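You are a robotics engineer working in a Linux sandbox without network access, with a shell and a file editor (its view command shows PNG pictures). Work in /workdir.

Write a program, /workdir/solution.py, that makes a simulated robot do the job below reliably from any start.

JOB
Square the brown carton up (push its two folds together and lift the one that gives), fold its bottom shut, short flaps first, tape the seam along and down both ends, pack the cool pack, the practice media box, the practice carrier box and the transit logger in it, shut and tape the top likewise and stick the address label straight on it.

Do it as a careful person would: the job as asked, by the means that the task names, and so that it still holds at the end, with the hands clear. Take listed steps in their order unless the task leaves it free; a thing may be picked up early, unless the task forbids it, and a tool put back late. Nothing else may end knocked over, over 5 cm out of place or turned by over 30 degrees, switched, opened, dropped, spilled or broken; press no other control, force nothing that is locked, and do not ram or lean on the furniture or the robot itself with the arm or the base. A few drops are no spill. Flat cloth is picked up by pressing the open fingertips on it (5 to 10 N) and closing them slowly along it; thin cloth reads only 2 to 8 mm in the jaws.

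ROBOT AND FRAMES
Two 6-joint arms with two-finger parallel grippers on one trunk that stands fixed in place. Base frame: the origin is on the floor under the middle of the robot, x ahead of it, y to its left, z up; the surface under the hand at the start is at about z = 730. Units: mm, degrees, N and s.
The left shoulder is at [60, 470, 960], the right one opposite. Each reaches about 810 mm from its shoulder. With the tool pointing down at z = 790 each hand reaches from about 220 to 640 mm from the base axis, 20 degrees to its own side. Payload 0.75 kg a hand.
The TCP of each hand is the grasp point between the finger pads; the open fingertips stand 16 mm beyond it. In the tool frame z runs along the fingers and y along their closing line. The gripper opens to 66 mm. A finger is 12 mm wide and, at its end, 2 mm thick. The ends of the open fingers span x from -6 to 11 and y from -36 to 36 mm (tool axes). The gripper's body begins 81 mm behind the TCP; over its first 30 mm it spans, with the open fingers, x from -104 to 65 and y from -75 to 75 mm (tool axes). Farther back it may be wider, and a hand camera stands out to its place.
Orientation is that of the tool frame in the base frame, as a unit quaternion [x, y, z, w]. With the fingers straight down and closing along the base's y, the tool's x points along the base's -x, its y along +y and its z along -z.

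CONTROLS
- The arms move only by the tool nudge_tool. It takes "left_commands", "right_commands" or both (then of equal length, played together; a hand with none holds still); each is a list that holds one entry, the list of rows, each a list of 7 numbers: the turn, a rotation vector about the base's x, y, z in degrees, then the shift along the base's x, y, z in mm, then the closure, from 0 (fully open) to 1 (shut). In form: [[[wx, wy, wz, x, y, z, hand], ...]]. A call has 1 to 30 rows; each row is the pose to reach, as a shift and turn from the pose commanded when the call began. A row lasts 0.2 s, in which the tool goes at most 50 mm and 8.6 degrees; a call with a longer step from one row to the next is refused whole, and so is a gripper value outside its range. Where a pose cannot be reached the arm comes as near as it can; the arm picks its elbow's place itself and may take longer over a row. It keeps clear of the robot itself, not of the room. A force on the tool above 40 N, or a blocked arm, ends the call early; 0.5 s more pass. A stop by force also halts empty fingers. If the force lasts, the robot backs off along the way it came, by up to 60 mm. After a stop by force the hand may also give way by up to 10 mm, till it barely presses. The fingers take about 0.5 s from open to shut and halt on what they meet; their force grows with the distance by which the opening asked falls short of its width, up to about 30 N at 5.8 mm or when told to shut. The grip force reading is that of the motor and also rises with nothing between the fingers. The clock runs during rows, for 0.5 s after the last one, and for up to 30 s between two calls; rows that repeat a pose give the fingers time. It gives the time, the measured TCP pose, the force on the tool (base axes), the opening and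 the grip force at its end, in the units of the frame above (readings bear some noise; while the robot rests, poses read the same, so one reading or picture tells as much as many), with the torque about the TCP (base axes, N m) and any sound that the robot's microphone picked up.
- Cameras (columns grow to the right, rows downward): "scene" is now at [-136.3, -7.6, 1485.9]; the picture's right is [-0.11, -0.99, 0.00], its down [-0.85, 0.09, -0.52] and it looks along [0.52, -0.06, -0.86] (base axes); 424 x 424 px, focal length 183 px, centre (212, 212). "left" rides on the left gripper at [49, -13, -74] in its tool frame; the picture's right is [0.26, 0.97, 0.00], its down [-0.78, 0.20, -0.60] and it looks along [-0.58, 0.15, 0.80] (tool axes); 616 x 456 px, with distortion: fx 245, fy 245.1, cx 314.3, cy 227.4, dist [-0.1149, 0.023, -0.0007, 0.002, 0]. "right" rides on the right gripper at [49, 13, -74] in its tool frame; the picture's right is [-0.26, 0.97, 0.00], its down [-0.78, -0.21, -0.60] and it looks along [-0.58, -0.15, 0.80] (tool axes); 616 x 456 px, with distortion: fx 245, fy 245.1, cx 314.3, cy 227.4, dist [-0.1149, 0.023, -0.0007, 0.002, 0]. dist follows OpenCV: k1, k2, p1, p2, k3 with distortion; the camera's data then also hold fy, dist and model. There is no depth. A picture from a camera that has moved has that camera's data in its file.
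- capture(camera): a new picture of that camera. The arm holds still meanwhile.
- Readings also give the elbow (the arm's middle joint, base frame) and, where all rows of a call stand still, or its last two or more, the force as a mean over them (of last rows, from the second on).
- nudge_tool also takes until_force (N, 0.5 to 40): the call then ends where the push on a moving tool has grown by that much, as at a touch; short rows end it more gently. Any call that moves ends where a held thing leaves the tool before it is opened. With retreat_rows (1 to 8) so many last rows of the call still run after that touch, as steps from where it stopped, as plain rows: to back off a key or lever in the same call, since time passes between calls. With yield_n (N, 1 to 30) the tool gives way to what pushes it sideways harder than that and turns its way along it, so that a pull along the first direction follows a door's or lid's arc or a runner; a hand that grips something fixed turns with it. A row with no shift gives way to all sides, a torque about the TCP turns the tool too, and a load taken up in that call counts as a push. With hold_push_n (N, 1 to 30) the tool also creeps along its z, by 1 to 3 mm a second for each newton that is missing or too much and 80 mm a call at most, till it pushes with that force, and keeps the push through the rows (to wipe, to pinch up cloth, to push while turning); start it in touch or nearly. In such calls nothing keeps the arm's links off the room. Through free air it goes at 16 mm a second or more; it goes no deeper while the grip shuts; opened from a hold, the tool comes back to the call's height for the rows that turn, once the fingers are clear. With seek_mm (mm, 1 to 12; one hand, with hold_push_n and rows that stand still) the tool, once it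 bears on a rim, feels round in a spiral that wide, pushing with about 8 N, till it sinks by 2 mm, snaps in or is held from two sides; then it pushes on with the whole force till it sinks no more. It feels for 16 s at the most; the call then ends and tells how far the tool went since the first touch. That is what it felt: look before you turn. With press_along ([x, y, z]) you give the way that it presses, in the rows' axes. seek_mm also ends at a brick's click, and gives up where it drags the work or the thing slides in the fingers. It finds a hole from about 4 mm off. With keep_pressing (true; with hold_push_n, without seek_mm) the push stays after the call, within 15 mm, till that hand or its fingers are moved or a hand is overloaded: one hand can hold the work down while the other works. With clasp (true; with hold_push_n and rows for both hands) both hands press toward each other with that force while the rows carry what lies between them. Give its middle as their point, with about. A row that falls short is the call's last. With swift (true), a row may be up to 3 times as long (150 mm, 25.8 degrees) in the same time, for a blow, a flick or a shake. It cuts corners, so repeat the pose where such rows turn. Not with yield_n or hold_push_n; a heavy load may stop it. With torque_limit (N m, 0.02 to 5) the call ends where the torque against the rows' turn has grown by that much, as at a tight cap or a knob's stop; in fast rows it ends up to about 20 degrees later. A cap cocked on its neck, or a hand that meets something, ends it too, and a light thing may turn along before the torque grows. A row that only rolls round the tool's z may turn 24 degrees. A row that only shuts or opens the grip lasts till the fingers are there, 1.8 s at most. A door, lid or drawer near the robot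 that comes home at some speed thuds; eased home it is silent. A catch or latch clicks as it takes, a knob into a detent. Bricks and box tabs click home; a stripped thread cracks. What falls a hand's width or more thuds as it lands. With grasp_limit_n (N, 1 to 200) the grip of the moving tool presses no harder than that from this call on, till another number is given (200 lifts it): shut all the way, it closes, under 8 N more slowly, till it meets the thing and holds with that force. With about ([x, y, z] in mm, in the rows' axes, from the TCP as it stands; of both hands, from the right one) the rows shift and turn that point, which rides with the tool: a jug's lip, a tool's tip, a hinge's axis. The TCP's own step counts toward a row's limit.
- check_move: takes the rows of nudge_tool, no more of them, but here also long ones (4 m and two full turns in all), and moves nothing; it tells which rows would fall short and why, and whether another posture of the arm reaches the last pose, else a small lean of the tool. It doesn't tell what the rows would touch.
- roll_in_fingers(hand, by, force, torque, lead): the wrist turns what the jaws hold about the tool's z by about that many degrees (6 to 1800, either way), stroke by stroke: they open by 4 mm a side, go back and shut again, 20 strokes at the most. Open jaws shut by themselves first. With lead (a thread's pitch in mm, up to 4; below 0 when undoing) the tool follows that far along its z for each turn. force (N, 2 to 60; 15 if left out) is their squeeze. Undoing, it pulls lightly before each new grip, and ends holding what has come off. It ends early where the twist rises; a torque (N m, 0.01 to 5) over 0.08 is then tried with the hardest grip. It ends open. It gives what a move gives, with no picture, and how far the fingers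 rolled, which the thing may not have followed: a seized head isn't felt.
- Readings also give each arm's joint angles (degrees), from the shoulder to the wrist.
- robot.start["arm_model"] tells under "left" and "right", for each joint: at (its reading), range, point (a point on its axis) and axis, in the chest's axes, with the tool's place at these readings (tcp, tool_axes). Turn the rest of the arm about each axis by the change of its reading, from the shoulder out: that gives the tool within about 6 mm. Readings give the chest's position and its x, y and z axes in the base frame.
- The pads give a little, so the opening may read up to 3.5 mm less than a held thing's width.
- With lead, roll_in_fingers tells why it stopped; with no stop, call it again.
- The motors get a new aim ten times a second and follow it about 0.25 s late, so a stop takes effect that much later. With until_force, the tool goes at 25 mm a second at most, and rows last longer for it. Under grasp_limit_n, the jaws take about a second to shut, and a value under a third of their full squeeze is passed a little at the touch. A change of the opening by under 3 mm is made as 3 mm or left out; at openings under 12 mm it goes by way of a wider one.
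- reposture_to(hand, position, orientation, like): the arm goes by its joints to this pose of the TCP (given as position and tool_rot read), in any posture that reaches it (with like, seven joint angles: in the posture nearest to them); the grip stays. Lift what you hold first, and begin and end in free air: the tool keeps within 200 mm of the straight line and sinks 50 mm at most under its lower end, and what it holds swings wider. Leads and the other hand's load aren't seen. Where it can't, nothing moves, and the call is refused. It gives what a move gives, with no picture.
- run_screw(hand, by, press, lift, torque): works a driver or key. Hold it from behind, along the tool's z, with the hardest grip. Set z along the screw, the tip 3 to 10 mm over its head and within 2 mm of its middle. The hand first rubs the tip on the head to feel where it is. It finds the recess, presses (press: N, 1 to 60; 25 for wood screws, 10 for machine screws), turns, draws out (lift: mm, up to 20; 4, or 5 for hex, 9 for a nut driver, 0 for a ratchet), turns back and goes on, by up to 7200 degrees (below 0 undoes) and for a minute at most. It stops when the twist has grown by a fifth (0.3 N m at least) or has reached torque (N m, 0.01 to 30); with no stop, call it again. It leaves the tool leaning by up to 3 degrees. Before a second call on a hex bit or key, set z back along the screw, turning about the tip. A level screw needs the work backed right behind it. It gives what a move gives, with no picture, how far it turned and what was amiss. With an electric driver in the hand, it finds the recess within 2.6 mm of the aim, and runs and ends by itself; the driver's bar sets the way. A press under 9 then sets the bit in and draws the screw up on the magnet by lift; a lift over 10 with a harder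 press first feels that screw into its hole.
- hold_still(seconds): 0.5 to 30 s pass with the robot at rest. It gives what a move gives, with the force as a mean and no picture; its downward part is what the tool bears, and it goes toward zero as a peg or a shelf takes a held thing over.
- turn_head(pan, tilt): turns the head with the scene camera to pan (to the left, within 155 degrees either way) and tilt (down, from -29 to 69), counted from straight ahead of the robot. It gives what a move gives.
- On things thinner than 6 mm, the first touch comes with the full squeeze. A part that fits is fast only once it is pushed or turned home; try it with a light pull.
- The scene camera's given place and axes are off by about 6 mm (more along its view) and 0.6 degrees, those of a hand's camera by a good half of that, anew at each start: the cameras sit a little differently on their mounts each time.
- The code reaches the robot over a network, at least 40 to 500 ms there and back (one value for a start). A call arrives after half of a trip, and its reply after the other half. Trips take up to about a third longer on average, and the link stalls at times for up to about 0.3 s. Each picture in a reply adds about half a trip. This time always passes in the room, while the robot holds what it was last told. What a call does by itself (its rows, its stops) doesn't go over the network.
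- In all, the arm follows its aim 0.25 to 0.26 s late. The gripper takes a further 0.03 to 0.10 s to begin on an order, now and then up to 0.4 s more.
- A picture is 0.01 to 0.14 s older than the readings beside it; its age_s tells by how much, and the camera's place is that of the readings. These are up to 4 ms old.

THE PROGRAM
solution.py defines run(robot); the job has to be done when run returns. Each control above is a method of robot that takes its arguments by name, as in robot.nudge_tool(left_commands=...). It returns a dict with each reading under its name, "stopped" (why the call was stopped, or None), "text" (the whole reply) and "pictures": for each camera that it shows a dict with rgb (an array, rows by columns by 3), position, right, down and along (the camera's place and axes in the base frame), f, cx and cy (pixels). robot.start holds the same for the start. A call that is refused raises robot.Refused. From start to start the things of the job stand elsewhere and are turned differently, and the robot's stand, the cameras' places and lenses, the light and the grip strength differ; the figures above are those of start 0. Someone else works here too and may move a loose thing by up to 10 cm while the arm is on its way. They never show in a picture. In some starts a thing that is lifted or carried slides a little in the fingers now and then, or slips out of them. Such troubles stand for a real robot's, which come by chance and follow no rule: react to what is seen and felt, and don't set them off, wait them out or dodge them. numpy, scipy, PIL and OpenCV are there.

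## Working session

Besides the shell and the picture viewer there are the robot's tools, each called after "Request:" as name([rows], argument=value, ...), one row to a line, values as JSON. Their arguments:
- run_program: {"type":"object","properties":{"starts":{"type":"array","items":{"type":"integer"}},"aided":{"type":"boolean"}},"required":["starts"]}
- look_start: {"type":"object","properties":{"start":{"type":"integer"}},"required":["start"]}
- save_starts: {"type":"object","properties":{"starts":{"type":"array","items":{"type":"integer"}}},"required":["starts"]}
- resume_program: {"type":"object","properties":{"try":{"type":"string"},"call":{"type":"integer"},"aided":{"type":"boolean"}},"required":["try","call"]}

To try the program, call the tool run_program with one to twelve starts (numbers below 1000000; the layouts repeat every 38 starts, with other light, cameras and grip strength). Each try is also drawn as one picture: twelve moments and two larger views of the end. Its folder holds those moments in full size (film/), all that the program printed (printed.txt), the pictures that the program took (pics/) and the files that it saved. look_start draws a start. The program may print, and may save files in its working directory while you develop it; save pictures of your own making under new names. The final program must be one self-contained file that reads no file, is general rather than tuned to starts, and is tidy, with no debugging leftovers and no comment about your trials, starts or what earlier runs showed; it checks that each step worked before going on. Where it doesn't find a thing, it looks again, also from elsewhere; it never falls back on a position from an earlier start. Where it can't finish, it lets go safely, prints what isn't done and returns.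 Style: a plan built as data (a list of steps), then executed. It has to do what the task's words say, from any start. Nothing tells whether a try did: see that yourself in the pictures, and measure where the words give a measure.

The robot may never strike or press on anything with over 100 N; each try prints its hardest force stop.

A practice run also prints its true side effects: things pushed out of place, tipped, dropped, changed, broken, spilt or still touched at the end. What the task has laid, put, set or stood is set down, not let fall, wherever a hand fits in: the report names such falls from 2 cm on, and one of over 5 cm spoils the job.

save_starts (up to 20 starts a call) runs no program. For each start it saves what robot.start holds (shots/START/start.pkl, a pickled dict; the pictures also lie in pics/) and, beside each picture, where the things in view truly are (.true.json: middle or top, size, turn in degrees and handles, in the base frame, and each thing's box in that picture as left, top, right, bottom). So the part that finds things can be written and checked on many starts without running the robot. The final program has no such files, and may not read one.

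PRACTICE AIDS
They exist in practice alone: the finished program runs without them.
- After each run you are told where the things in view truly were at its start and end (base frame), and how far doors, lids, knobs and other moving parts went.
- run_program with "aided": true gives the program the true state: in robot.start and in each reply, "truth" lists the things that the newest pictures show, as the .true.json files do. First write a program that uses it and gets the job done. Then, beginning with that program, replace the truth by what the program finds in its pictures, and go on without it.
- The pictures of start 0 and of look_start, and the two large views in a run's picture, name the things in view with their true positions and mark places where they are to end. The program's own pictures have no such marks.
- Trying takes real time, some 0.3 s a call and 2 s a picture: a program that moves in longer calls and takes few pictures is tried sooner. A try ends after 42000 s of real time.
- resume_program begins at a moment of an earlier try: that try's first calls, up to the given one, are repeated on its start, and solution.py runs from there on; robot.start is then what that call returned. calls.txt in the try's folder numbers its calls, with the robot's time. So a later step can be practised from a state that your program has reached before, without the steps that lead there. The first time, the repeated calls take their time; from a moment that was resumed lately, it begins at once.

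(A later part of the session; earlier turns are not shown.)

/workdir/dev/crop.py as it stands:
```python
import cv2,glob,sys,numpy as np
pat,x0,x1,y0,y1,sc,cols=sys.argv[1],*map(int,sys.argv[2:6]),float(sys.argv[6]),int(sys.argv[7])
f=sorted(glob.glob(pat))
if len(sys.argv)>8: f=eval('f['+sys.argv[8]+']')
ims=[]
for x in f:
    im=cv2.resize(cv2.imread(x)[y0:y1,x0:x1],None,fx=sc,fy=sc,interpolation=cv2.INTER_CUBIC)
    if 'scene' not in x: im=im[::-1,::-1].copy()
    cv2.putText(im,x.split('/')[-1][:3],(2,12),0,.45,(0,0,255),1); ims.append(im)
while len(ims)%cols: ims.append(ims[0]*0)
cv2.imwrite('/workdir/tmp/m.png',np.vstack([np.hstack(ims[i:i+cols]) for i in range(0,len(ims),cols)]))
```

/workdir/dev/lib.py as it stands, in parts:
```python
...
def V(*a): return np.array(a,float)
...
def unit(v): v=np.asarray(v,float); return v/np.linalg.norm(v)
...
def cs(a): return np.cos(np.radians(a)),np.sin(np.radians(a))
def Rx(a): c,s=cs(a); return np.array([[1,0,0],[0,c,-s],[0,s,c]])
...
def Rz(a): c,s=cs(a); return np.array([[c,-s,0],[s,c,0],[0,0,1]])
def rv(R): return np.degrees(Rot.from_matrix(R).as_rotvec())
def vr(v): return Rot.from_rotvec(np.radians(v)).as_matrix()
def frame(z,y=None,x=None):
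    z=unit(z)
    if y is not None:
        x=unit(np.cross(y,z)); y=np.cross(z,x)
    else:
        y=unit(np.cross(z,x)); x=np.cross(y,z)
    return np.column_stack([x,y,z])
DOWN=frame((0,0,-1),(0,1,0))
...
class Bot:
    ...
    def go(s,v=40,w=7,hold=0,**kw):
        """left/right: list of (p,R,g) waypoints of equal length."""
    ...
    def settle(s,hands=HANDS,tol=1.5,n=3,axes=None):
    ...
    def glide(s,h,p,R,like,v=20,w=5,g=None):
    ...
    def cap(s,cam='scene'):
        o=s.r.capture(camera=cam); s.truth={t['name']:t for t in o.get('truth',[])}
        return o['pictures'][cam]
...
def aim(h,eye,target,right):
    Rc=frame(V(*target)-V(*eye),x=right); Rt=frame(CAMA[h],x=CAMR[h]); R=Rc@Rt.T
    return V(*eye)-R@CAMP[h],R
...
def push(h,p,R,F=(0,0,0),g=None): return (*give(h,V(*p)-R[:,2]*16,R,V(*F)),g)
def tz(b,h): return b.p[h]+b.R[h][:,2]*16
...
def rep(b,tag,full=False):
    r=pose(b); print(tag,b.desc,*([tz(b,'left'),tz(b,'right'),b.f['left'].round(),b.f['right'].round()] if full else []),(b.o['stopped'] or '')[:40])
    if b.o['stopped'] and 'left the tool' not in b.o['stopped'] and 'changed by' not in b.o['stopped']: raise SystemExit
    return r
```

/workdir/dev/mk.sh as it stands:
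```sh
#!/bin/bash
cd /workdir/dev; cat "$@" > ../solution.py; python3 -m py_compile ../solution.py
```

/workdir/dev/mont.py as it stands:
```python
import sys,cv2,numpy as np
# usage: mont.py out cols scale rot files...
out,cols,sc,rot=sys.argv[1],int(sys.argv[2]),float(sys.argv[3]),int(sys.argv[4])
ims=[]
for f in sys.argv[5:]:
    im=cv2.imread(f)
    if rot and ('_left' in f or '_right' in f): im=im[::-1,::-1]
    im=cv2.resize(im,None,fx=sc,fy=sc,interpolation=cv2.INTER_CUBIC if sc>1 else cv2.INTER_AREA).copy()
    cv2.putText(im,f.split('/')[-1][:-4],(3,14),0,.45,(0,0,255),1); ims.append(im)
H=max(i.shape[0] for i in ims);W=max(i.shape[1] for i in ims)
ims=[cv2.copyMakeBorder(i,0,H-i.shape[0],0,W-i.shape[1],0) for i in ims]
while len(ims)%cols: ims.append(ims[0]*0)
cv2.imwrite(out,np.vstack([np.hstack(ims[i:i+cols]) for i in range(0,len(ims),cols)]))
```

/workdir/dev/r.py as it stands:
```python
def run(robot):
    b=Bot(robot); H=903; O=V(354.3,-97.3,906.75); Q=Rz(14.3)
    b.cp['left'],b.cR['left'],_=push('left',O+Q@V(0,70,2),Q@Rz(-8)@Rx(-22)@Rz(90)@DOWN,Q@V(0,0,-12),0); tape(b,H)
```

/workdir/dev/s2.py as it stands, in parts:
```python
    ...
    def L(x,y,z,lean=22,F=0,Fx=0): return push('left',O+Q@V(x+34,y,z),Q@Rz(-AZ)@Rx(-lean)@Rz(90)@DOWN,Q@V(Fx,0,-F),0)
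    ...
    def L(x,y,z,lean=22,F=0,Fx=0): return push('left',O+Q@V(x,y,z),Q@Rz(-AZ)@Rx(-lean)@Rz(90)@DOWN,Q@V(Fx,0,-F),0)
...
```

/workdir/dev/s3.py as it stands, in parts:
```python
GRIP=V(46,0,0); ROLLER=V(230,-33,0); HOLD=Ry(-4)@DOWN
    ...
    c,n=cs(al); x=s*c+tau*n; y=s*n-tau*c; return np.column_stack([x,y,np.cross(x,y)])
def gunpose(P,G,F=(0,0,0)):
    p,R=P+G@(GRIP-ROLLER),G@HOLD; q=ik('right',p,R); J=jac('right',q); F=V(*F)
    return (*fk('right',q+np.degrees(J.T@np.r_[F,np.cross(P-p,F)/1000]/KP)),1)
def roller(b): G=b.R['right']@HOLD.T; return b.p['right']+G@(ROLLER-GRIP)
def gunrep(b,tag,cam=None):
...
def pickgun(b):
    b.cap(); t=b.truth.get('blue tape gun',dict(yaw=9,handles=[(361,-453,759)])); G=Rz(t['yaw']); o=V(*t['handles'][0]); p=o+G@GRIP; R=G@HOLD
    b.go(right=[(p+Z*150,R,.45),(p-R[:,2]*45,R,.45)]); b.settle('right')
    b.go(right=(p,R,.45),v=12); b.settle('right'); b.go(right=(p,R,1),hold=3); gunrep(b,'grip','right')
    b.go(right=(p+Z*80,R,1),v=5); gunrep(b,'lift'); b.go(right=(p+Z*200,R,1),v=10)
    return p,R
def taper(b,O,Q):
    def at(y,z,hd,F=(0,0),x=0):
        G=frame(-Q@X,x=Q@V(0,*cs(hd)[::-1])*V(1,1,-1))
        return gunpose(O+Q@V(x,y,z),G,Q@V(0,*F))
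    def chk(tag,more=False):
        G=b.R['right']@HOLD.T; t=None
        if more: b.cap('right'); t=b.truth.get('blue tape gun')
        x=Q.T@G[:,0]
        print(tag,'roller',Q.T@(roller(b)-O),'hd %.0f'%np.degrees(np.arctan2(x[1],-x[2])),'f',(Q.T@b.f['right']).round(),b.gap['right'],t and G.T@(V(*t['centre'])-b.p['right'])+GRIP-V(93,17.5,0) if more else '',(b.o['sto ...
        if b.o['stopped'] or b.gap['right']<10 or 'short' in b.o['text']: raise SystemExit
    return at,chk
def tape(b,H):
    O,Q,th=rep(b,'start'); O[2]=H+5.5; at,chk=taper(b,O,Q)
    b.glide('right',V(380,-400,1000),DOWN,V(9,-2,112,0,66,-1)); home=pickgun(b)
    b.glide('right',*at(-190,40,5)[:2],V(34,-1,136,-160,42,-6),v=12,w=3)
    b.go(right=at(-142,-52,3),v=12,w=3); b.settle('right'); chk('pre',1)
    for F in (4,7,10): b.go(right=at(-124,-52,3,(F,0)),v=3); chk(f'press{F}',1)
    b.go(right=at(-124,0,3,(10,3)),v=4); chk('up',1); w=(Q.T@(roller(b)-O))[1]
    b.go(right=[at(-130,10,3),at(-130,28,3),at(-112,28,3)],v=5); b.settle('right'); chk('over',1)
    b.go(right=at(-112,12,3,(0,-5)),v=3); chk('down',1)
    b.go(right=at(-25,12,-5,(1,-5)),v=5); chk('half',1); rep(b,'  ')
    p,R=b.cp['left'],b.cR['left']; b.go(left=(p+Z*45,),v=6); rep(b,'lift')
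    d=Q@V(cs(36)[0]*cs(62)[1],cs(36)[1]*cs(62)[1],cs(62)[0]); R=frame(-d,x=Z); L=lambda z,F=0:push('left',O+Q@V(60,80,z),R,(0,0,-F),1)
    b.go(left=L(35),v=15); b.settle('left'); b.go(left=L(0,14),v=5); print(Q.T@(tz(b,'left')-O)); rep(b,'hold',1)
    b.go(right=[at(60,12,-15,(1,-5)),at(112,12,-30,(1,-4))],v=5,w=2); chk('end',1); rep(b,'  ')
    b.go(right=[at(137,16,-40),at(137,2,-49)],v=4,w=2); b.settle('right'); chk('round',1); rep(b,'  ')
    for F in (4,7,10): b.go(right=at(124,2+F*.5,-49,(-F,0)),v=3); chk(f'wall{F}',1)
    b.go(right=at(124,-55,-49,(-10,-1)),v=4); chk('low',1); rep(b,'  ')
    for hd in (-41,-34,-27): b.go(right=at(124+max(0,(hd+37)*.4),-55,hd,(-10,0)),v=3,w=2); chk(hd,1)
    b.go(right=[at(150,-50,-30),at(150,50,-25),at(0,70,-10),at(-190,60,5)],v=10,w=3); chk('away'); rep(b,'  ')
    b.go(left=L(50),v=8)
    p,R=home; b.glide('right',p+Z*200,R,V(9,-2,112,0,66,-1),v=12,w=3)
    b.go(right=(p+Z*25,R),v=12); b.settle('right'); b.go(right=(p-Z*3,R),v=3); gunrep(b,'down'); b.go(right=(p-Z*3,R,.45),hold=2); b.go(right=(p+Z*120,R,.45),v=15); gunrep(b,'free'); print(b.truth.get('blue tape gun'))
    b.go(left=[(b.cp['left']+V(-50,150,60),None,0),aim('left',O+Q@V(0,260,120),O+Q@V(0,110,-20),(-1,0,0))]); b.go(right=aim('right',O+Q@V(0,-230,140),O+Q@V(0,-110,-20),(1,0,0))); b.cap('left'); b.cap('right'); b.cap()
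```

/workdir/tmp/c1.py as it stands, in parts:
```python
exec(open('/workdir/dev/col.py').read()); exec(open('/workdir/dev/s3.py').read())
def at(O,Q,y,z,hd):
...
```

View /workdir/tmp/m.png

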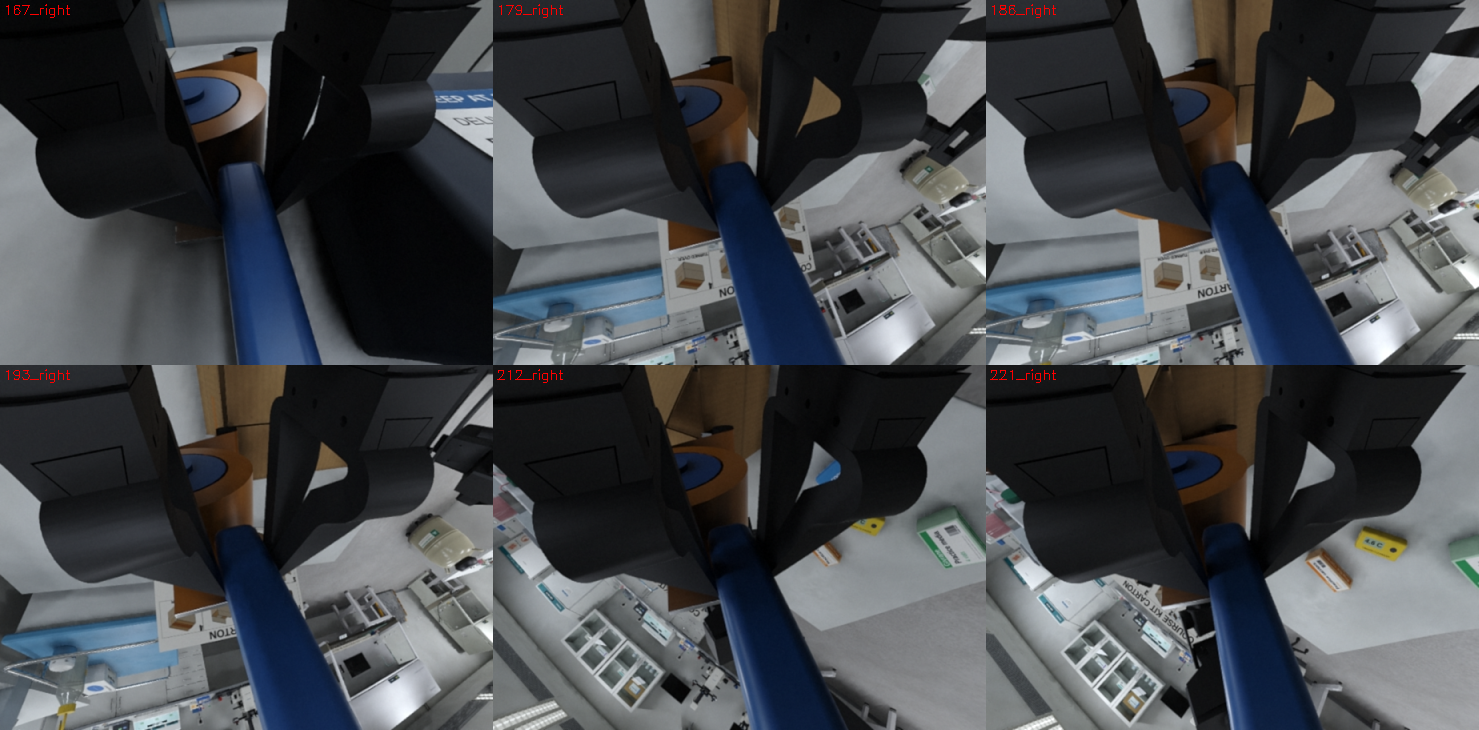

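```bash
cd /workdir && python3 - <<'E'
import re
s=open('dev/s3.py').read()
s=s.replace('''def gunpose(P,G,F=(0,0,0)):
    p,R=P+G@(GRIP-ROLLER),G@HOLD;''','''INH=[HOLD.T@(ROLLER-GRIP),HOLD]
def inhand(b,use=True):
    b.cap('right'); t=b.truth['blue tape gun']; p,R=b.p['right'],b.R['right']
    o=HOLD@R.T@(V(*t['handles'][0])-p); c=HOLD@R.T@(V(*t['centre'])-p); d=unit(c-o); d0=unit(V(93,17.5,0))
    D=vr(np.degrees(np.cross(d0,d))); r=c+D@(ROLLER-V(93,17.5,0))
    if use: INH[:]=HOLD.T@r,D.T@HOLD
    return (r-ROLLER+GRIP).round(),rv(D).round()
def gunpose(P,G,F=(0,0,0)):
    R=G@INH[1]; p=P-R@INH[0];''')
s=s.replace('''def roller(b): G=b.R['right']@HOLD.T; return b.p['right']+G@(ROLLER-GRIP)''','''def roller(b): return b.p['right']+b.R['right']@INH[0]''')
a=s.index('    def chk(tag,more=False):'); e=s.index('    return at,chk')
s=s[:a]+'''    def chk(tag,more=False):
        t=inhand(b,more==2) if more else ''; x=Q.T@(b.R['right']@INH[1].T)[:,0]
        print(tag,'roller',(Q.T@(roller(b)-O)).round(),'hd %.0f'%np.degrees(np.arctan2(x[1],-x[2])),'f',(Q.T@b.f['right']).round(),*t,(b.o['stopped'] or '')[:50])
        if b.o['stopped'] or b.gap['right']<10 or 'short' in b.o['text']: raise SystemExit
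'''+s[e:]
a=s.index('def tape(b,H):')
s=s[:a]+'''def movegun(b):
    b.glide('right',V(380,-400,1000),DOWN,V(9,-2,112,0,66,-1))
    G=Rz(9); p=V(361,-453,769)+G@GRIP; R=G@HOLD
    b.go(right=[(p+Z*150,R,.5),(p+Z*45,R,.5)]); b.settle('right'); b.go(right=(p,R,.5),v=12); b.go(right=(p,R,1),hold=3)
    b.go(right=(p+Y*42,R,1),v=6); b.go(right=(p+Y*36,R,.4),hold=2); b.go(right=(p+Y*36+Z*150,R,.4),v=15)
def tape(b,H):
    O,Q,th=rep(b,'start'); O[2]=H+5.5; at,chk=taper(b,O,Q)
    b.glide('right',V(380,-400,1000),DOWN,V(9,-2,112,0,66,-1)); home=pickgun(b)
    b.glide('right',*at(-190,40,5)[:2],V(34,-1,136,-160,42,-6),v=12,w=3); chk('air',2)
    b.go(right=at(-142,-55,3),v=12,w=3); b.settle('right'); chk('pre',1)
    b.go(right=at(-125,-55,3,(11,0)),v=3); chk('press',1)
    b.go(right=at(-125,-28,3,(11,2)),v=4); chk('mid',1)
    b.go(right=at(-125,-4,3,(11,2)),v=4); chk('up',1)
    b.go(right=[at(-128,10,3,(4,2)),at(-128,24,3),at(-112,24,3)],v=5); b.settle('right'); chk('over',2)
    b.go(right=at(-112,12,3,(0,-8)),v=3); chk('down',1)
    b.go(right=at(-25,12,-5,(1,-8)),v=5); chk('half',1); rep(b,'  ')
    p,R=b.cp['left'],b.cR['left']; b.go(left=(p+Z*45,),v=6); rep(b,'lift')
    d=Q@V(cs(36)[0]*cs(62)[1],cs(36)[1]*cs(62)[1],cs(62)[0]); R=frame(-d,x=Z); L=lambda z,F=0:push('left',O+Q@V(60,80,z),R,(0,0,-F),1)
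    b.go(left=L(35),v=15); b.settle('left'); b.go(left=L(0,14),v=5); print(Q.T@(tz(b,'left')-O)); O,Q,th=rep(b,'hold',1); O[2]=H+5.5; at,chk=taper(b,O,Q)
    b.go(right=[at(60,12,-15,(1,-8)),at(110,12,-30,(1,-6))],v=5,w=2); chk('end',1); rep(b,'  ')
    b.go(right=[at(116,20,-34),at(137,18,-42),at(137,0,-49)],v=4,w=2); b.settle('right'); chk('round',2); b.go(right=at(137,0,-49)); b.settle('right')
    b.go(right=at(125,4,-49,(-10,0)),v=3); chk('wall',1)
    b.go(right=at(125,-55,-49,(-10,-1)),v=4); chk('low',1); rep(b,'  ')
    for hd in (-41,-34,-27): b.go(right=at(125+max(0,(hd+37)*.4),-55,hd,(-10,0)),v=3,w=2); chk(hd,1)
    b.go(right=[at(150,-50,-30),at(150,50,-25),at(0,70,-10),at(-190,60,5)],v=10,w=3); chk('away'); rep(b,'  ')
    b.go(left=L(50),v=8)
    p,R=home; b.glide('right',p+Z*200,R,V(9,-2,112,0,66,-1),v=12,w=3)
    b.go(right=(p+Z*25,R),v=12); b.settle('right'); b.go(right=(p-Z*3,R),v=3); b.go(right=(p-Z*3,R,.45),hold=2); b.go(right=(p+Z*120,R,.45),v=15)
    b.go(left=[(b.cp['left']+V(-50,150,60),None,0),aim('left',O+Q@V(0,260,120),O+Q@V(0,110,-20),(-1,0,0))]); b.go(right=aim('right',O+Q@V(0,-230,140),O+Q@V(0,-110,-20),(1,0,0))); b.cap('left'); b.cap('right'); b.cap()
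'''
s=s.replace("b.cap(); t=b.truth.get('blue tape gun',dict(yaw=9,handles=[(361,-453,759)]))","b.cap('right'); t=b.truth['blue tape gun']")
open('dev/s3.py','w').write(s)
open('dev/r.py','w').write('''def run(robot):
    b=Bot(robot); H=903; O=V(354.3,-97.3,906.75); Q=Rz(14.3)
    b.cp['left'],b.cR['left'],_=push('left',O+Q@V(0,70,2),Q@Rz(-8)@Rx(-22)@Rz(90)@DOWN,Q@V(0,0,-12),0); movegun(b); tape(b,H)
''')
E
sh dev/mk.sh lib.py s1.py s2.py s3.py r.py
```

```text
(no output)
```

Request:
resume_program(try="073_start3", call=120, aided=true)

```text
start 3: the program crashed; ended at 212 s after 11 calls; force stops 0; side effects: course carton back bottom is still touched; course carton front bottom is still touched; picture: runs/075_start3/film.png
truly, at the start (base frame, mm): brown carton middle [420.0, -15.0, 732.0], turned -90.0 degrees; cool pack middle [367.0, 174.0, 742.0], turned 162.0 degrees; brown carton inside top [375.0, -15.0, 808.0], turned -90.0 degrees; practice media box middle [363.0, 392.0, 749.0], turned -106.0 degrees; practice carrier box middle [549.0, 256.0, 743.0], turned -108.0 degrees; transit logger middle [432.0, 276.0, 739.0], turned 107.0 degrees; address label middle [375.0, -535.0, 806.0], turned -90.0 degrees; brown carton back bottom flap middle [331.0, -165.0, 741.0], turned to 0.0 degrees (shut 90.0, open 0.0); brown carton back wall middle [420.0, -165.0, 741.0], turned to 178.0 degrees (shut 90.0, open 0.0); brown carton front bottom flap middle [331.0, -15.0, 732.0], turned to 0.0 degrees (shut 90.0, open 0.0); brown carton left bottom flap middle [335.0, 20.0, 738.0], turned to 0.0 degrees (shut 90.0, open 0.0); brown carton left wall middle [420.0, 20.0, 738.0], turned to 2.0 degrees (shut 90.0, open 0.0); brown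 carton back top flap middle [509.0, -165.0, 741.0], turned to 0.0 degrees (shut 90.0, open 0.0); brown carton front top flap middle [509.0, -15.0, 732.0], turned to 0.0 degrees (shut 90.0, open 0.0); brown carton left top flap middle [505.0, 20.0, 738.0], turned to 0.0 degrees (shut 90.0, open 0.0); blue tape gun middle [444.0, -391.0, 759.0], turned 10.0 degrees
truly, at the end (base frame, mm): brown carton middle [283.0, -119.0, 856.0], turned -76.0 degrees; cool pack middle [367.0, 191.0, 742.0], turned 166.0 degrees; brown carton inside top [358.0, -100.0, 901.0], turned -76.0 degrees; practice media box middle [363.0, 392.0, 749.0], turned -106.0 degrees; practice carrier box middle [549.0, 256.0, 743.0], turned -108.0 degrees; transit logger middle [432.0, 276.0, 739.0], turned 107.0 degrees; address label middle [375.0, -535.0, 806.0], turned -90.0 degrees; brown carton left bottom flap middle [340.0, -25.0, 903.0], turned to 90.0 degrees (shut 90.0, open 0.0); brown carton left wall middle [330.0, 11.0, 856.0], turned to 92.0 degrees (shut 90.0, open 0.0); brown carton back bottom flap middle [394.0, -85.0, 907.0], turned to 90.3 degrees (shut 90.0, open 0.0); brown carton front bottom flap middle [320.0, -109.0, 907.0], turned to 90.1 degrees (shut 90.0, open 0.0); brown carton back wall middle [431.0, -75.0, 856.0], turned to 88.0 degrees (shut 90.0, open 0.0); brown carton left top flap middle [330.0, 11.0, 772.0], turned to -0.0 degrees (shut 90.0, open 0.0); brown carton right bottom flap middle [374.0, -169.0, 903.0], turned to 90.0 degrees (shut 90.0, open 0.0); brown carton front top flap middle [283.0, -119.0, 768.0], turned to -0.7 degrees (shut 90.0, open 0.0); brown carton right wall middle [385.0, -205.0, 856.0], turned to 92.0 degrees (shut 90.0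, open 0.0)
truly, parts that move: brown carton back bottom flap turns from 90 (shut) to 0 (open) degrees: 0 at the start, 0 to 90.3 on the way, 90.3 at the end; brown carton back wall turns from 90 (shut) to 0 (open) degrees: 178 at the start, 88 to 178 on the way, 88 at the end; brown carton front bottom flap turns from 90 (shut) to 0 (open) degrees: 0 at the start, 0 to 90.1 on the way, 90.1 at the end; brown carton left bottom flap turns from 90 (shut) to 0 (open) degrees: 0 at the start, 0 to 90 on the way, 90 at the end; brown carton left wall turns from 90 (shut) to 0 (open) degrees: 2 at the start, 2 to 92 on the way, 92 at the end; brown carton back top flap turns from 90 (shut) to 0 (open) degrees: 0 at the start, 0 to 0 on the way, 0 at the end; brown carton front top flap turns from 90 (shut) to 0 (open) degrees: 0 at the start, -0.7 to 0 on the way, -0.7 at the end; brown carton left top flap turns from 90 (shut) to 0 (open) degrees: 0 at the start, 0 to 0 on the way, -0 at the end
start O=[357.3 -97.  856.2] yaw=14.3 u=[  0.    0.1 -57.3] roll=0 th=92.0 bb=90 fb=90 lb=90 rb=90 
Traceback (most recent call last):
  File "solution.py", line 364, in run
    b.cp['left'],b.cR['left'],_=push('left',O+Q@V(0,70,2),Q@Rz(-8)@Rx(-22)@Rz(90)@DOWN,Q@V(0,0,-12),0); movegun(b); tape(b,H)
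                                                                                                                    ~~~~^^^^^
  File "solution.py", line 340, in tape
    b.glide('right',V(380,-400,1000),DOWN,V(9,-2,112,0,66,-1)); home=pickgun(b)
                                                                     ~~~~~~~^^^
  File "solution.py", line 319, in pickgun
    b.cap('right'); t=b.truth['blue tape gun']; G=Rz(t['yaw']); o=V(*t['handles'][0]); p=o+G@GRIP; R=G@HOLD
                      ~~~~~~~^^^^^^^^^^^^^^^^^
KeyError: 'blue tape gun'
```

```bash
cd /workdir && sed -i "s/    b.cap('right'); t=b.truth\['blue tape gun'\]; G=Rz(t\['yaw'\])/    b.go(right=aim('right',(380,-420,1000),(430,-400,750),(0,1,0))); b.cap('right'); t=b.truth.get('blue tape gun'); t or b.cap(); t=t or b.truth['blue tape gun']; print(t); G=Rz(t['yaw'])/" dev/s3.py && sh dev/mk.sh lib.py s1.py s2.py s3.py r.py
```

```text
(no output)
```

Request:
resume_program(try="073_start3", call=120, aided=true)

```text
start 3: the program ran to its end; ended at 330 s after 82 calls; force stops 1, the hardest at 58 N; side effects: course gun is still touched; course carton front bottom is still touched; picture: runs/076_start3/film.png
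truly, at the start (base frame, mm): brown carton middle [420.0, -15.0, 732.0], turned -90.0 degrees; cool pack middle [367.0, 174.0, 742.0], turned 162.0 degrees; brown carton inside top [375.0, -15.0, 808.0], turned -90.0 degrees; practice media box middle [363.0, 392.0, 749.0], turned -106.0 degrees; practice carrier box middle [549.0, 256.0, 743.0], turned -108.0 degrees; transit logger middle [432.0, 276.0, 739.0], turned 107.0 degrees; address label middle [375.0, -535.0, 806.0], turned -90.0 degrees; brown carton back bottom flap middle [331.0, -165.0, 741.0], turned to 0.0 degrees (shut 90.0, open 0.0); brown carton back wall middle [420.0, -165.0, 741.0], turned to 178.0 degrees (shut 90.0, open 0.0); brown carton front bottom flap middle [331.0, -15.0, 732.0], turned to 0.0 degrees (shut 90.0, open 0.0); brown carton left bottom flap middle [335.0, 20.0, 738.0], turned to 0.0 degrees (shut 90.0, open 0.0); brown carton left wall middle [420.0, 20.0, 738.0], turned to 2.0 degrees (shut 90.0, open 0.0); brown carton back top flap middle [509.0, -165.0, 741.0], turned to 0.0 degrees (shut 90.0, open 0.0); brown carton front top flap middle [509.0, -15.0, 732.0], turned to 0.0 degrees (shut 90.0, open 0.0); brown carton left top flap middle [505.0, 20.0, 738.0], turned to 0.0 degrees (shut 90.0, open 0.0); blue tape gun middle [444.0, -391.0, 759.0], turned 10.0 degrees
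truly, at the end (base frame, mm): brown carton middle [190.0, 228.0, 851.0], turned -87.0 degrees; cool pack middle [395.0, 244.0, 742.0], turned 120.0 degrees; brown carton inside top [265.0, 232.0, 899.0], turned -87.0 degrees; practice carrier box middle [549.0, 256.0, 743.0], turned -108.0 degrees; address label middle [375.0, -535.0, 806.0], turned -90.0 degrees; brown carton right bottom flap middle [267.0, 161.0, 901.0], turned to 89.7 degrees (shut 90.0, open 0.0); blue tape gun middle [275.0, 86.0, 911.0], turned -84.0 degrees; brown carton right wall middle [272.0, 123.0, 854.0], turned to 92.4 degrees (shut 90.0, open 0.0); brown carton front bottom flap middle [226.0, 230.0, 903.0], turned to 89.7 degrees (shut 90.0, open 0.0); brown carton back bottom flap middle [303.0, 240.0, 906.0], turned to 89.9 degrees (shut 90.0, open 0.0); brown carton back wall middle [343.0, 242.0, 857.0], turned to 87.6 degrees (shut 90.0, open 0.0); brown carton left bottom flap middle [263.0, 309.0, 901.0], turned to 89.7 degrees (shut 90.0, open 0.0); brown carton left wall middle [261.0, 347.0, 854.0], turned to 92.4 degrees (shut 90.0, open 0.0); brown carton left top flap middle [264.0, 346.0, 769.0], turned to 0.6 degrees (shut 90.0, open 0.0); carton leaflet middle [789.0, -100.0, 863.0], turned -90.0 degrees
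truly, parts that move: brown carton back bottom flap turns from 90 (shut) to 0 (open) degrees: 0 at the start, 0 to 90.3 on the way, 89.9 at the end; brown carton back wall turns from 90 (shut) to 0 (open) degrees: 178 at the start, 87.6 to 178 on the way, 87.6 at the end; brown carton front bottom flap turns from 90 (shut) to 0 (open) degrees: 0 at the start, 0 to 90.3 on the way, 89.7 at the end; brown carton left bottom flap turns from 90 (shut) to 0 (open) degrees: 0 at the start, 0 to 90 on the way, 89.7 at the end; brown carton left wall turns from 90 (shut) to 0 (open) degrees: 2 at the start, 2 to 92.4 on the way, 92.4 at the end; brown carton back top flap turns from 90 (shut) to 0 (open) degrees: 0 at the start, 0 to 0 on the way, 0 at the end; brown carton front top flap turns from 90 (shut) to 0 (open) degrees: 0 at the start, -0.8 to 0 on the way, -0 at the end; brown carton left top flap turns from 90 (shut) to 0 (open) degrees: 0 at the start, 0 to 1.4 on the way, 0.6 at the end
0.  -57.3] roll=0 th=91.9 bb=90 fb=90 lb=90 rb=90 
lift O=[298.5  58.2 856.1] yaw=4.4 u=[ -0.1  -0.  -57.3] roll=-0 th=91.6 bb=90 fb=90 lb=89 rb=89 
[ 58.3  88.1 -32.2]
hold O=[298.5  58.2 856.1] yaw=4.4 u=[ -0.1  -0.  -57.3] roll=-0 th=91.6 bb=90 fb=90 lb=89 rb=89 [392.    2.7 876.3] [ 380.6 -136.7 1091.6] [1. 0. 3.] [-2. -4. -4.] 
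LIMIT right -7.597785703935852 [  88.2   67.3   11.7  -83.4   88.  -131.3]
SOUND snap
end roller [-11.  13. -38.] hd -30 f [ 2.  7. -4.] [ 5. -5. -9.] [-1.  5. -1.] 
   O=[261.4 234.7 853.8] yaw=5.3 u=[  2.1   0.  -57.3] roll=-0 th=91.6 bb=89 fb=89 lb=89 rb=89 
LIMIT right -7.999959107896444 [  88.6   70.9   11.3  -86.3   89.4 -146.6]
LIMIT right -8.0 [  88.9   70.7   11.2  -86.    90.7 -147.8]
LIMIT right -7.6778578256140815 [  88.7   70.7   11.6  -86.1   90.  -146.1]
LIMIT right -7.5552155106577406 [  88.7   70.3   11.7  -86.1   89.6 -146. ]
round roller [-18. -44. -31.] hd -47 f [-1. -5. -4.] [ 2. -4. -7.] [-1.  4. -1.] 
LIMIT right -7.9999092185248095 [  88.1   70.7   11.3  -85.4   91.3 -148.5]
LIMIT right -8.0 [  87.8   69.9   11.2  -85.4   91.1 -149.2]
LIMIT right -8.0 [  88.1   71.9   11.2  -85.6   91.3 -148.3]
LIMIT right -8.0 [  88.1   69.2   11.2  -85.6   91.2 -148.2]
LIMIT right -7.641755246712151 [  85.9   70.6   11.6  -85.8   92.5 -151.7]
wall roller [ -8. -75. -22.] hd -52 f [ 1.  2. -7.] [ 4. -5. -8.] [-1.  4. -2.] 
LIMIT right -7.521773581630141 [  85.9   75.1   11.7  -85.4   92.2 -147.2]
low roller [ -8. -76. -65.] hd -52 f [ 1. 10. -6.] [ 5. -2. -9.] [-1.  5. -1.] 
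   O=[261.4 234.7 853.8] yaw=5.3 u=[  2.1   0.  -57.3] roll=-0 th=91.6 bb=89 fb=89 lb=89 rb=89 
LIMIT right -7.543777563122875 [  85.7   73.5   11.7  -84.7   91.5 -141.4]
-41 roller [ -5. -55. -64.] hd -45 f [-0. -3. -6.] [  5.  -2. -10.] [-1.  5. -1.] 
LIMIT right -7.522724333296479 [  85.4   72.3   11.7  -83.9   90.8 -135.8]
-34 roller [ -2. -32. -59.] hd -37 f [-1. -3. -2.] [ 8. -7. -9.] [-1.  4.  0.] 
LIMIT right -7.5078103877710785 [  85.2   71.3   11.7  -83.2   90.  -130.1]
-27 roller [  1. -12. -65.] hd -31 f [-1.  1. -4.] [ 3. -6. -9.] [-1.  5. -1.] 
LIMIT right -8.0 [ 76.6 -11.9 118.3 -86.6  70.9 -71.8]
TEXT ['right hand out of reach, approached as far as the arm can: row 5 (row 5: the arm is stretched; short by 10.0 mm and 1.0 degrees)']
STOP stopped in row 3 (right hand): the force on the tool passed its limit at 58 N (the reading
away roller [ -21.    7. -141.] hd -29 f [ -1. -15.  -2.] stopped in row 3 (right hand): the force on the to
```

```bash
cd /workdir && head -22 runs/076_start3/printed.txt | cut -c1-200; ls runs/076_start3/pics | grep png | head -20 | tr '\n' ' '; python3 dev/crop.py 'runs/076_start3/pics/*right.png' 200 420 230 456 1.3 5 '1:11'
```

```text
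start O=[357.3 -97.  856.2] yaw=14.3 u=[  0.    0.1 -57.3] roll=0 th=92.0 bb=90 fb=90 lb=90 rb=90 
{'name': 'blue tape gun', 'centre': [449.0, -385.0, 759.0], 'size': [307.0, 125.0, 58.0], 'yaw': 8.0, 'tilt': 0, 'foot_top_z': [730.0, 788.0], 'handles': [[359.0, -415.0, 759.0]]}
grip roller [ 591.9 -417.5  758.6] slip [0.9 2.5 0.4] f [-4. -0.  4.] m [0.12, 0.23, -0.04] gap 21.6  []
lift roller [ 584.1 -416.1  819.5] slip [ 1.1  3.4 -0.5] f [  1.   0. -10.] m [-0.14, 0.08, 0.04] gap 21.6  []
air roller [   6. -187.   33.] hd 5 f [ 6.  2. -4.] [-2. -4. -7.] [-0.  1. -0.] 
pre roller [   1. -141.  -55.] hd 3 f [-0.  1. -0.] [-3. -2. -9.] [-0.  2.  0.] 
press roller [  -7. -114.  -56.] hd 3 f [-4. -8. -3.] [-1.  8. -7.] [-0.  2.  3.] 
SOUND rip
mid roller [  -7. -111.  -35.] hd 2 f [  1.  -3. -10.] [-0. 11. -8.] [-0.  2.  4.] 
SOUND rip, rip
up roller [  -7. -110.  -12.] hd 3 f [  2.  -3. -10.] [ 1. 12. -7.] [-0.  2.  5.] 
over roller [   1. -114.   22.] hd 3 f [-0. -1. -7.] [-0. -1. -7.] [-0.  2.  1.] 
SOUND rip
down roller [  -0. -124.    4.] hd 1 f [ 0. -2. -0.] [-2. -2. -8.] [-0.  2.  0.] 
SOUND rip, rip
half roller [  4. -64.   1.] hd -12 f [ -3. -11.   0.] [  3.  52. -11.] [-1.  4. 16.] 
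   O=[357.6 -97.5 856.2] yaw=14.3 u=[ -0.    0.  -57.3] roll=0 th=91.9 bb=90 fb=90 lb=90 rb=90 
lift O=[298.5  58.2 856.1] yaw=4.4 u=[ -0.1  -0.  -57.3] roll=-0 th=91.6 bb=90 fb=90 lb=89 rb=89 
[ 58.3  88.1 -32.2]
hold O=[298.5  58.2 856.1] yaw=4.4 u=[ -0.1  -0.  -57.3] roll=-0 th=91.6 bb=90 fb=90 lb=89 rb=89 [392.    2.7 876.3] [ 380.6 -136.7 1091.6] [1. 0. 3.] [-2. -4. -4.] 
LIMIT right -7.597785703935852 [  88.2   67.3   11.7  -83.4   88.  -131.3]
SOUND snap
163_scene.png 166_right.png 176_right.png 178_scene.png 184_right.png 188_right.png 190_right.png 192_right.png 195_right.png 200_right.png 202_right.png 205_right.png 206_scene.png 208_scene.png 213_scene.png 217_right.png 219_scene.png 224_right.png 230_right.png 233_right.png 
```

View /workdir/tmp/m.png

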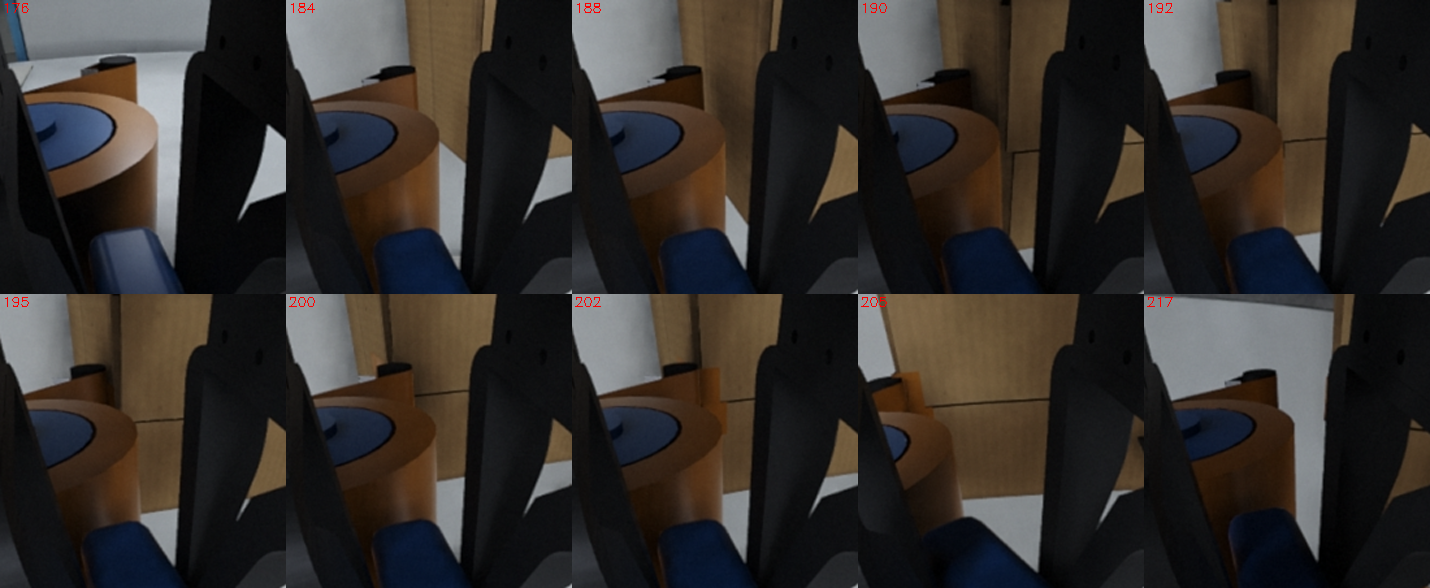

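```bash
cd /workdir && python3 - <<'E'
s=open('dev/s3.py').read()
s=s.replace("at(-128,24,3),at(-112,24,3)]","at(-126,26,3),at(-99,26,3)]").replace("at(-112,12,3,(0,-8))","at(-99,12,3,(2,-7))").replace("at(-25,12,-5,(1,-8)),v=5); chk('half',1); rep(b,'  ')","at(-25,12,-5,(2,-7)),v=5); chk('half',1); rep(b,'  ')\n    if (Q.T@(roller(b)-O))[1]<-50: raise SystemExit")
s=s.replace("at(60,12,-15,(1,-8)),at(110,12,-30,(1,-6))","at(60,12,-15,(2,-7)),at(108,12,-30,(2,-5))")
open('dev/s3.py','w').write(s)
E
sh dev/mk.sh lib.py s1.py s2.py s3.py r.py
```

```text
(no output)
```

Request:
resume_program(try="073_start3", call=120, aided=true)

```text
start 3: the program ran to its end; ended at 378 s after 94 calls; force stops 0; side effects: none; picture: runs/077_start3/film.png
truly, at the start (base frame, mm): brown carton middle [420.0, -15.0, 732.0], turned -90.0 degrees; cool pack middle [367.0, 174.0, 742.0], turned 162.0 degrees; brown carton inside top [375.0, -15.0, 808.0], turned -90.0 degrees; practice media box middle [363.0, 392.0, 749.0], turned -106.0 degrees; practice carrier box middle [549.0, 256.0, 743.0], turned -108.0 degrees; transit logger middle [432.0, 276.0, 739.0], turned 107.0 degrees; address label middle [375.0, -535.0, 806.0], turned -90.0 degrees; brown carton back bottom flap middle [331.0, -165.0, 741.0], turned to 0.0 degrees (shut 90.0, open 0.0); brown carton back wall middle [420.0, -165.0, 741.0], turned to 178.0 degrees (shut 90.0, open 0.0); brown carton front bottom flap middle [331.0, -15.0, 732.0], turned to 0.0 degrees (shut 90.0, open 0.0); brown carton left bottom flap middle [335.0, 20.0, 738.0], turned to 0.0 degrees (shut 90.0, open 0.0); brown carton left wall middle [420.0, 20.0, 738.0], turned to 2.0 degrees (shut 90.0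, open 0.0); brown carton back top flap middle [509.0, -165.0, 741.0], turned to 0.0 degrees (shut 90.0, open 0.0); brown carton front top flap middle [509.0, -15.0, 732.0], turned to 0.0 degrees (shut 90.0, open 0.0); brown carton left top flap middle [505.0, 20.0, 738.0], turned to 0.0 degrees (shut 90.0, open 0.0); blue tape gun middle [444.0, -391.0, 759.0], turned 10.0 degrees
truly, at the end (base frame, mm): brown carton middle [285.0, -127.0, 856.0], turned -74.0 degrees; cool pack middle [367.0, 191.0, 742.0], turned 166.0 degrees; brown carton inside top [359.0, -106.0, 901.0], turned -74.0 degrees; practice media box middle [363.0, 392.0, 749.0], turned -106.0 degrees; practice carrier box middle [549.0, 256.0, 743.0], turned -108.0 degrees; transit logger middle [432.0, 276.0, 739.0], turned 107.0 degrees; address label middle [375.0, -535.0, 806.0], turned -90.0 degrees; brown carton right bottom flap middle [377.0, -175.0, 903.0], turned to 90.0 degrees (shut 90.0, open 0.0); brown carton right wall middle [389.0, -211.0, 856.0], turned to 91.9 degrees (shut 90.0, open 0.0); brown carton left bottom flap middle [339.0, -32.0, 903.0], turned to 90.0 degrees (shut 90.0, open 0.0); brown carton left wall middle [328.0, 4.0, 856.0], turned to 91.9 degrees (shut 90.0, open 0.0); brown carton front bottom flap middle [322.0, -117.0, 907.0], turned to 90.2 degrees (shut 90.0, open 0.0); brown carton back bottom flap middle [395.0, -91.0, 907.0], turned to 90.3 degrees (shut 90.0, open 0.0); brown carton right top flap middle [389.0, -211.0, 772.0], turned to 0.0 degrees (shut 90.0, open 0.0); brown carton back wall middle [431.0, -80.0, 856.0], turned to 88.1 degrees (shut 90.0, open 0.0); brown carton left top flap middle [328.0, 4.0, 772.0], turned to -0.0 degrees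 (shut 90.0, open 0.0)
truly, parts that move: brown carton back bottom flap turns from 90 (shut) to 0 (open) degrees: 0 at the start, 0 to 90.3 on the way, 90.3 at the end; brown carton back wall turns from 90 (shut) to 0 (open) degrees: 178 at the start, 88 to 178 on the way, 88.1 at the end; brown carton front bottom flap turns from 90 (shut) to 0 (open) degrees: 0 at the start, 0 to 90.3 on the way, 90.2 at the end; brown carton left bottom flap turns from 90 (shut) to 0 (open) degrees: 0 at the start, 0 to 90 on the way, 90 at the end; brown carton left wall turns from 90 (shut) to 0 (open) degrees: 2 at the start, 2 to 92 on the way, 91.9 at the end; brown carton back top flap turns from 90 (shut) to 0 (open) degrees: 0 at the start, 0 to 0.1 on the way, 0.1 at the end; brown carton front top flap turns from 90 (shut) to 0 (open) degrees: 0 at the start, -0.8 to 0.7 on the way, 0.5 at the end; brown carton left top flap turns from 90 (shut) to 0 (open) degrees: 0 at the start, 0 to 0 on the way, -0 at the end
b=90 fb=90 lb=90 rb=90 
{'name': 'blue tape gun', 'centre': [449.0, -386.0, 759.0], 'size': [307.0, 125.0, 58.0], 'yaw': 8.0, 'tilt': 0, 'foot_top_z': [730.0, 788.0], 'handles': [[359.0, -416.0, 759.0]]}
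grip roller [ 590.5 -417.9  758.7] slip [1.4 2.2 0.1] f [-5. -0.  2.] m [-0.19, -0.29, -0.05] gap 21.8  []
lift roller [ 582.7 -415.4  820.5] slip [ 1.7  3.4 -1.8] f [  1.   0. -10.] m [-0.17, 0.08, 0.06] gap 21.6  []
air roller [   5. -186.   32.] hd 5 f [ 7.  2. -5.] [-2. -4. -8.] [-0.  1. -0.] 
pre roller [  -0. -141.  -55.] hd 3 f [ 1. -1. -2.] [-2. -3. -8.] [-0.  2. -0.] 
press roller [  -5. -113.  -55.] hd 3 f [-4. -9. -4.] [ 0.  9. -9.] [-0.  2.  3.] 
SOUND rip
mid roller [  -5. -111.  -34.] hd 3 f [  2.  -4. -11.] [ 1. 12. -8.] [-0.  2.  4.] 
SOUND rip, rip
up roller [  -6. -109.  -11.] hd 3 f [  2.  -2. -10.] [ 1. 14. -9.] [-0.  2.  5.] 
over roller [   2. -102.   22.] hd 2 f [ 2.  2. -8.] [  0.  -1. -10.] [-0.  3.  1.] 
SOUND rip
down roller [ -2. -92.  16.] hd 4 f [ 1. -2.  2.] [-0. -3. -8.] [-0.  2.  0.] 
SOUND rip, rip, rip
half roller [ -0. -23.  16.] hd -5 f [-2. -5.  5.] [-0. -2. -7.] [-0.  2.  0.] 
   O=[357.6 -97.5 856.2] yaw=14.3 u=[ -0.    0.  -57.3] roll=0 th=91.9 bb=90 fb=90 lb=90 rb=90 
SOUND rip
lift O=[355.  -96.1 856.2] yaw=14.6 u=[ -0.1   0.  -57.3] roll=0 th=91.9 bb=90 fb=90 lb=90 rb=90 
[58.2 82.   0.6]
hold O=[355.2 -96.  856.2] yaw=14.6 u=[  0.    0.1 -57.3] roll=0 th=91.9 bb=90 fb=90 lb=90 rb=90 [393.4  -3.2 909.1] [ 378.7 -134.8 1108.7] [ 2. -2. 19.] [-1. -5.  4.] 
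SOUND rip, rip, rip
SOUND rip, rip
end roller [  2. 108.  14.] hd -31 f [-1. -9.  2.] [-1. -1. -2.] [-0.  2.  1.] 
   O=[355.2 -96.  856.2] yaw=14.6 u=[  0.    0.1 -57.3] roll=0 th=91.9 bb=90 fb=90 lb=90 rb=90 
round roller [ -9. 138.   2.] hd -49 f [ -3. -15.  -4.] [-2. -1.  0.] [-0.  2.  0.] 
SOUND rip, snap
wall roller [ 10. 110. -13.] hd -51 f [ 6. 23. -5.] [ -7. -27.   2.] [-0.  1. -8.] 
low roller [  8. 110. -51.] hd -50 f [-3. -3.  1.] [ -7. -27.  -1.] [-0.  2. -8.] 
   O=[355.5 -96.  856.2] yaw=14.8 u=[ -0.    0.1 -57.3] roll=0 th=91.9 bb=90 fb=90 lb=90 rb=90 
-41 roller [  3. 113. -60.] hd -44 f [ 4. 20. -4.] [ -7. -29.  -5.] [-1.  3. -8.] 
-34 roller [  2. 119. -58.] hd -37 f [ 2. 20. -3.] [ -8. -30.  -5.] [-1.  3. -9.] 
-27 roller [  2. 120. -53.] hd -30 f [ 3. 18.  1.] [ -8. -31.  -3.] [-0.  3. -9.] 
away roller [   2. -191.   65.] hd 5 f [ 7.  3. -2.] 
   O=[ 358.5 -103.5  856.2] yaw=15.8 u=[ -0.    0.1 -57.3] roll=0 th=91.9 bb=90 fb=90 lb=90 rb=90
```

```bash
cd /workdir && f=$(ls runs/077_start3/pics/*.png | tail -3 | head -2); python3 dev/mont.py tmp/m2.png 2 1.1 1 $f; python3 dev/crop.py 'runs/077_start3/pics/*right.png' 200 420 230 456 1.2 5 '9:14'; python3 -c "
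import cv2,numpy as np
a=cv2.imread('tmp/m2.png');b=cv2.imread('tmp/m.png');b=cv2.resize(b,(a.shape[1],int(b.shape[0]*a.shape[1]/b.shape[1])));cv2.imwrite('tmp/m.png',np.vstack([a,b]))"
```

```text
(no output)
```

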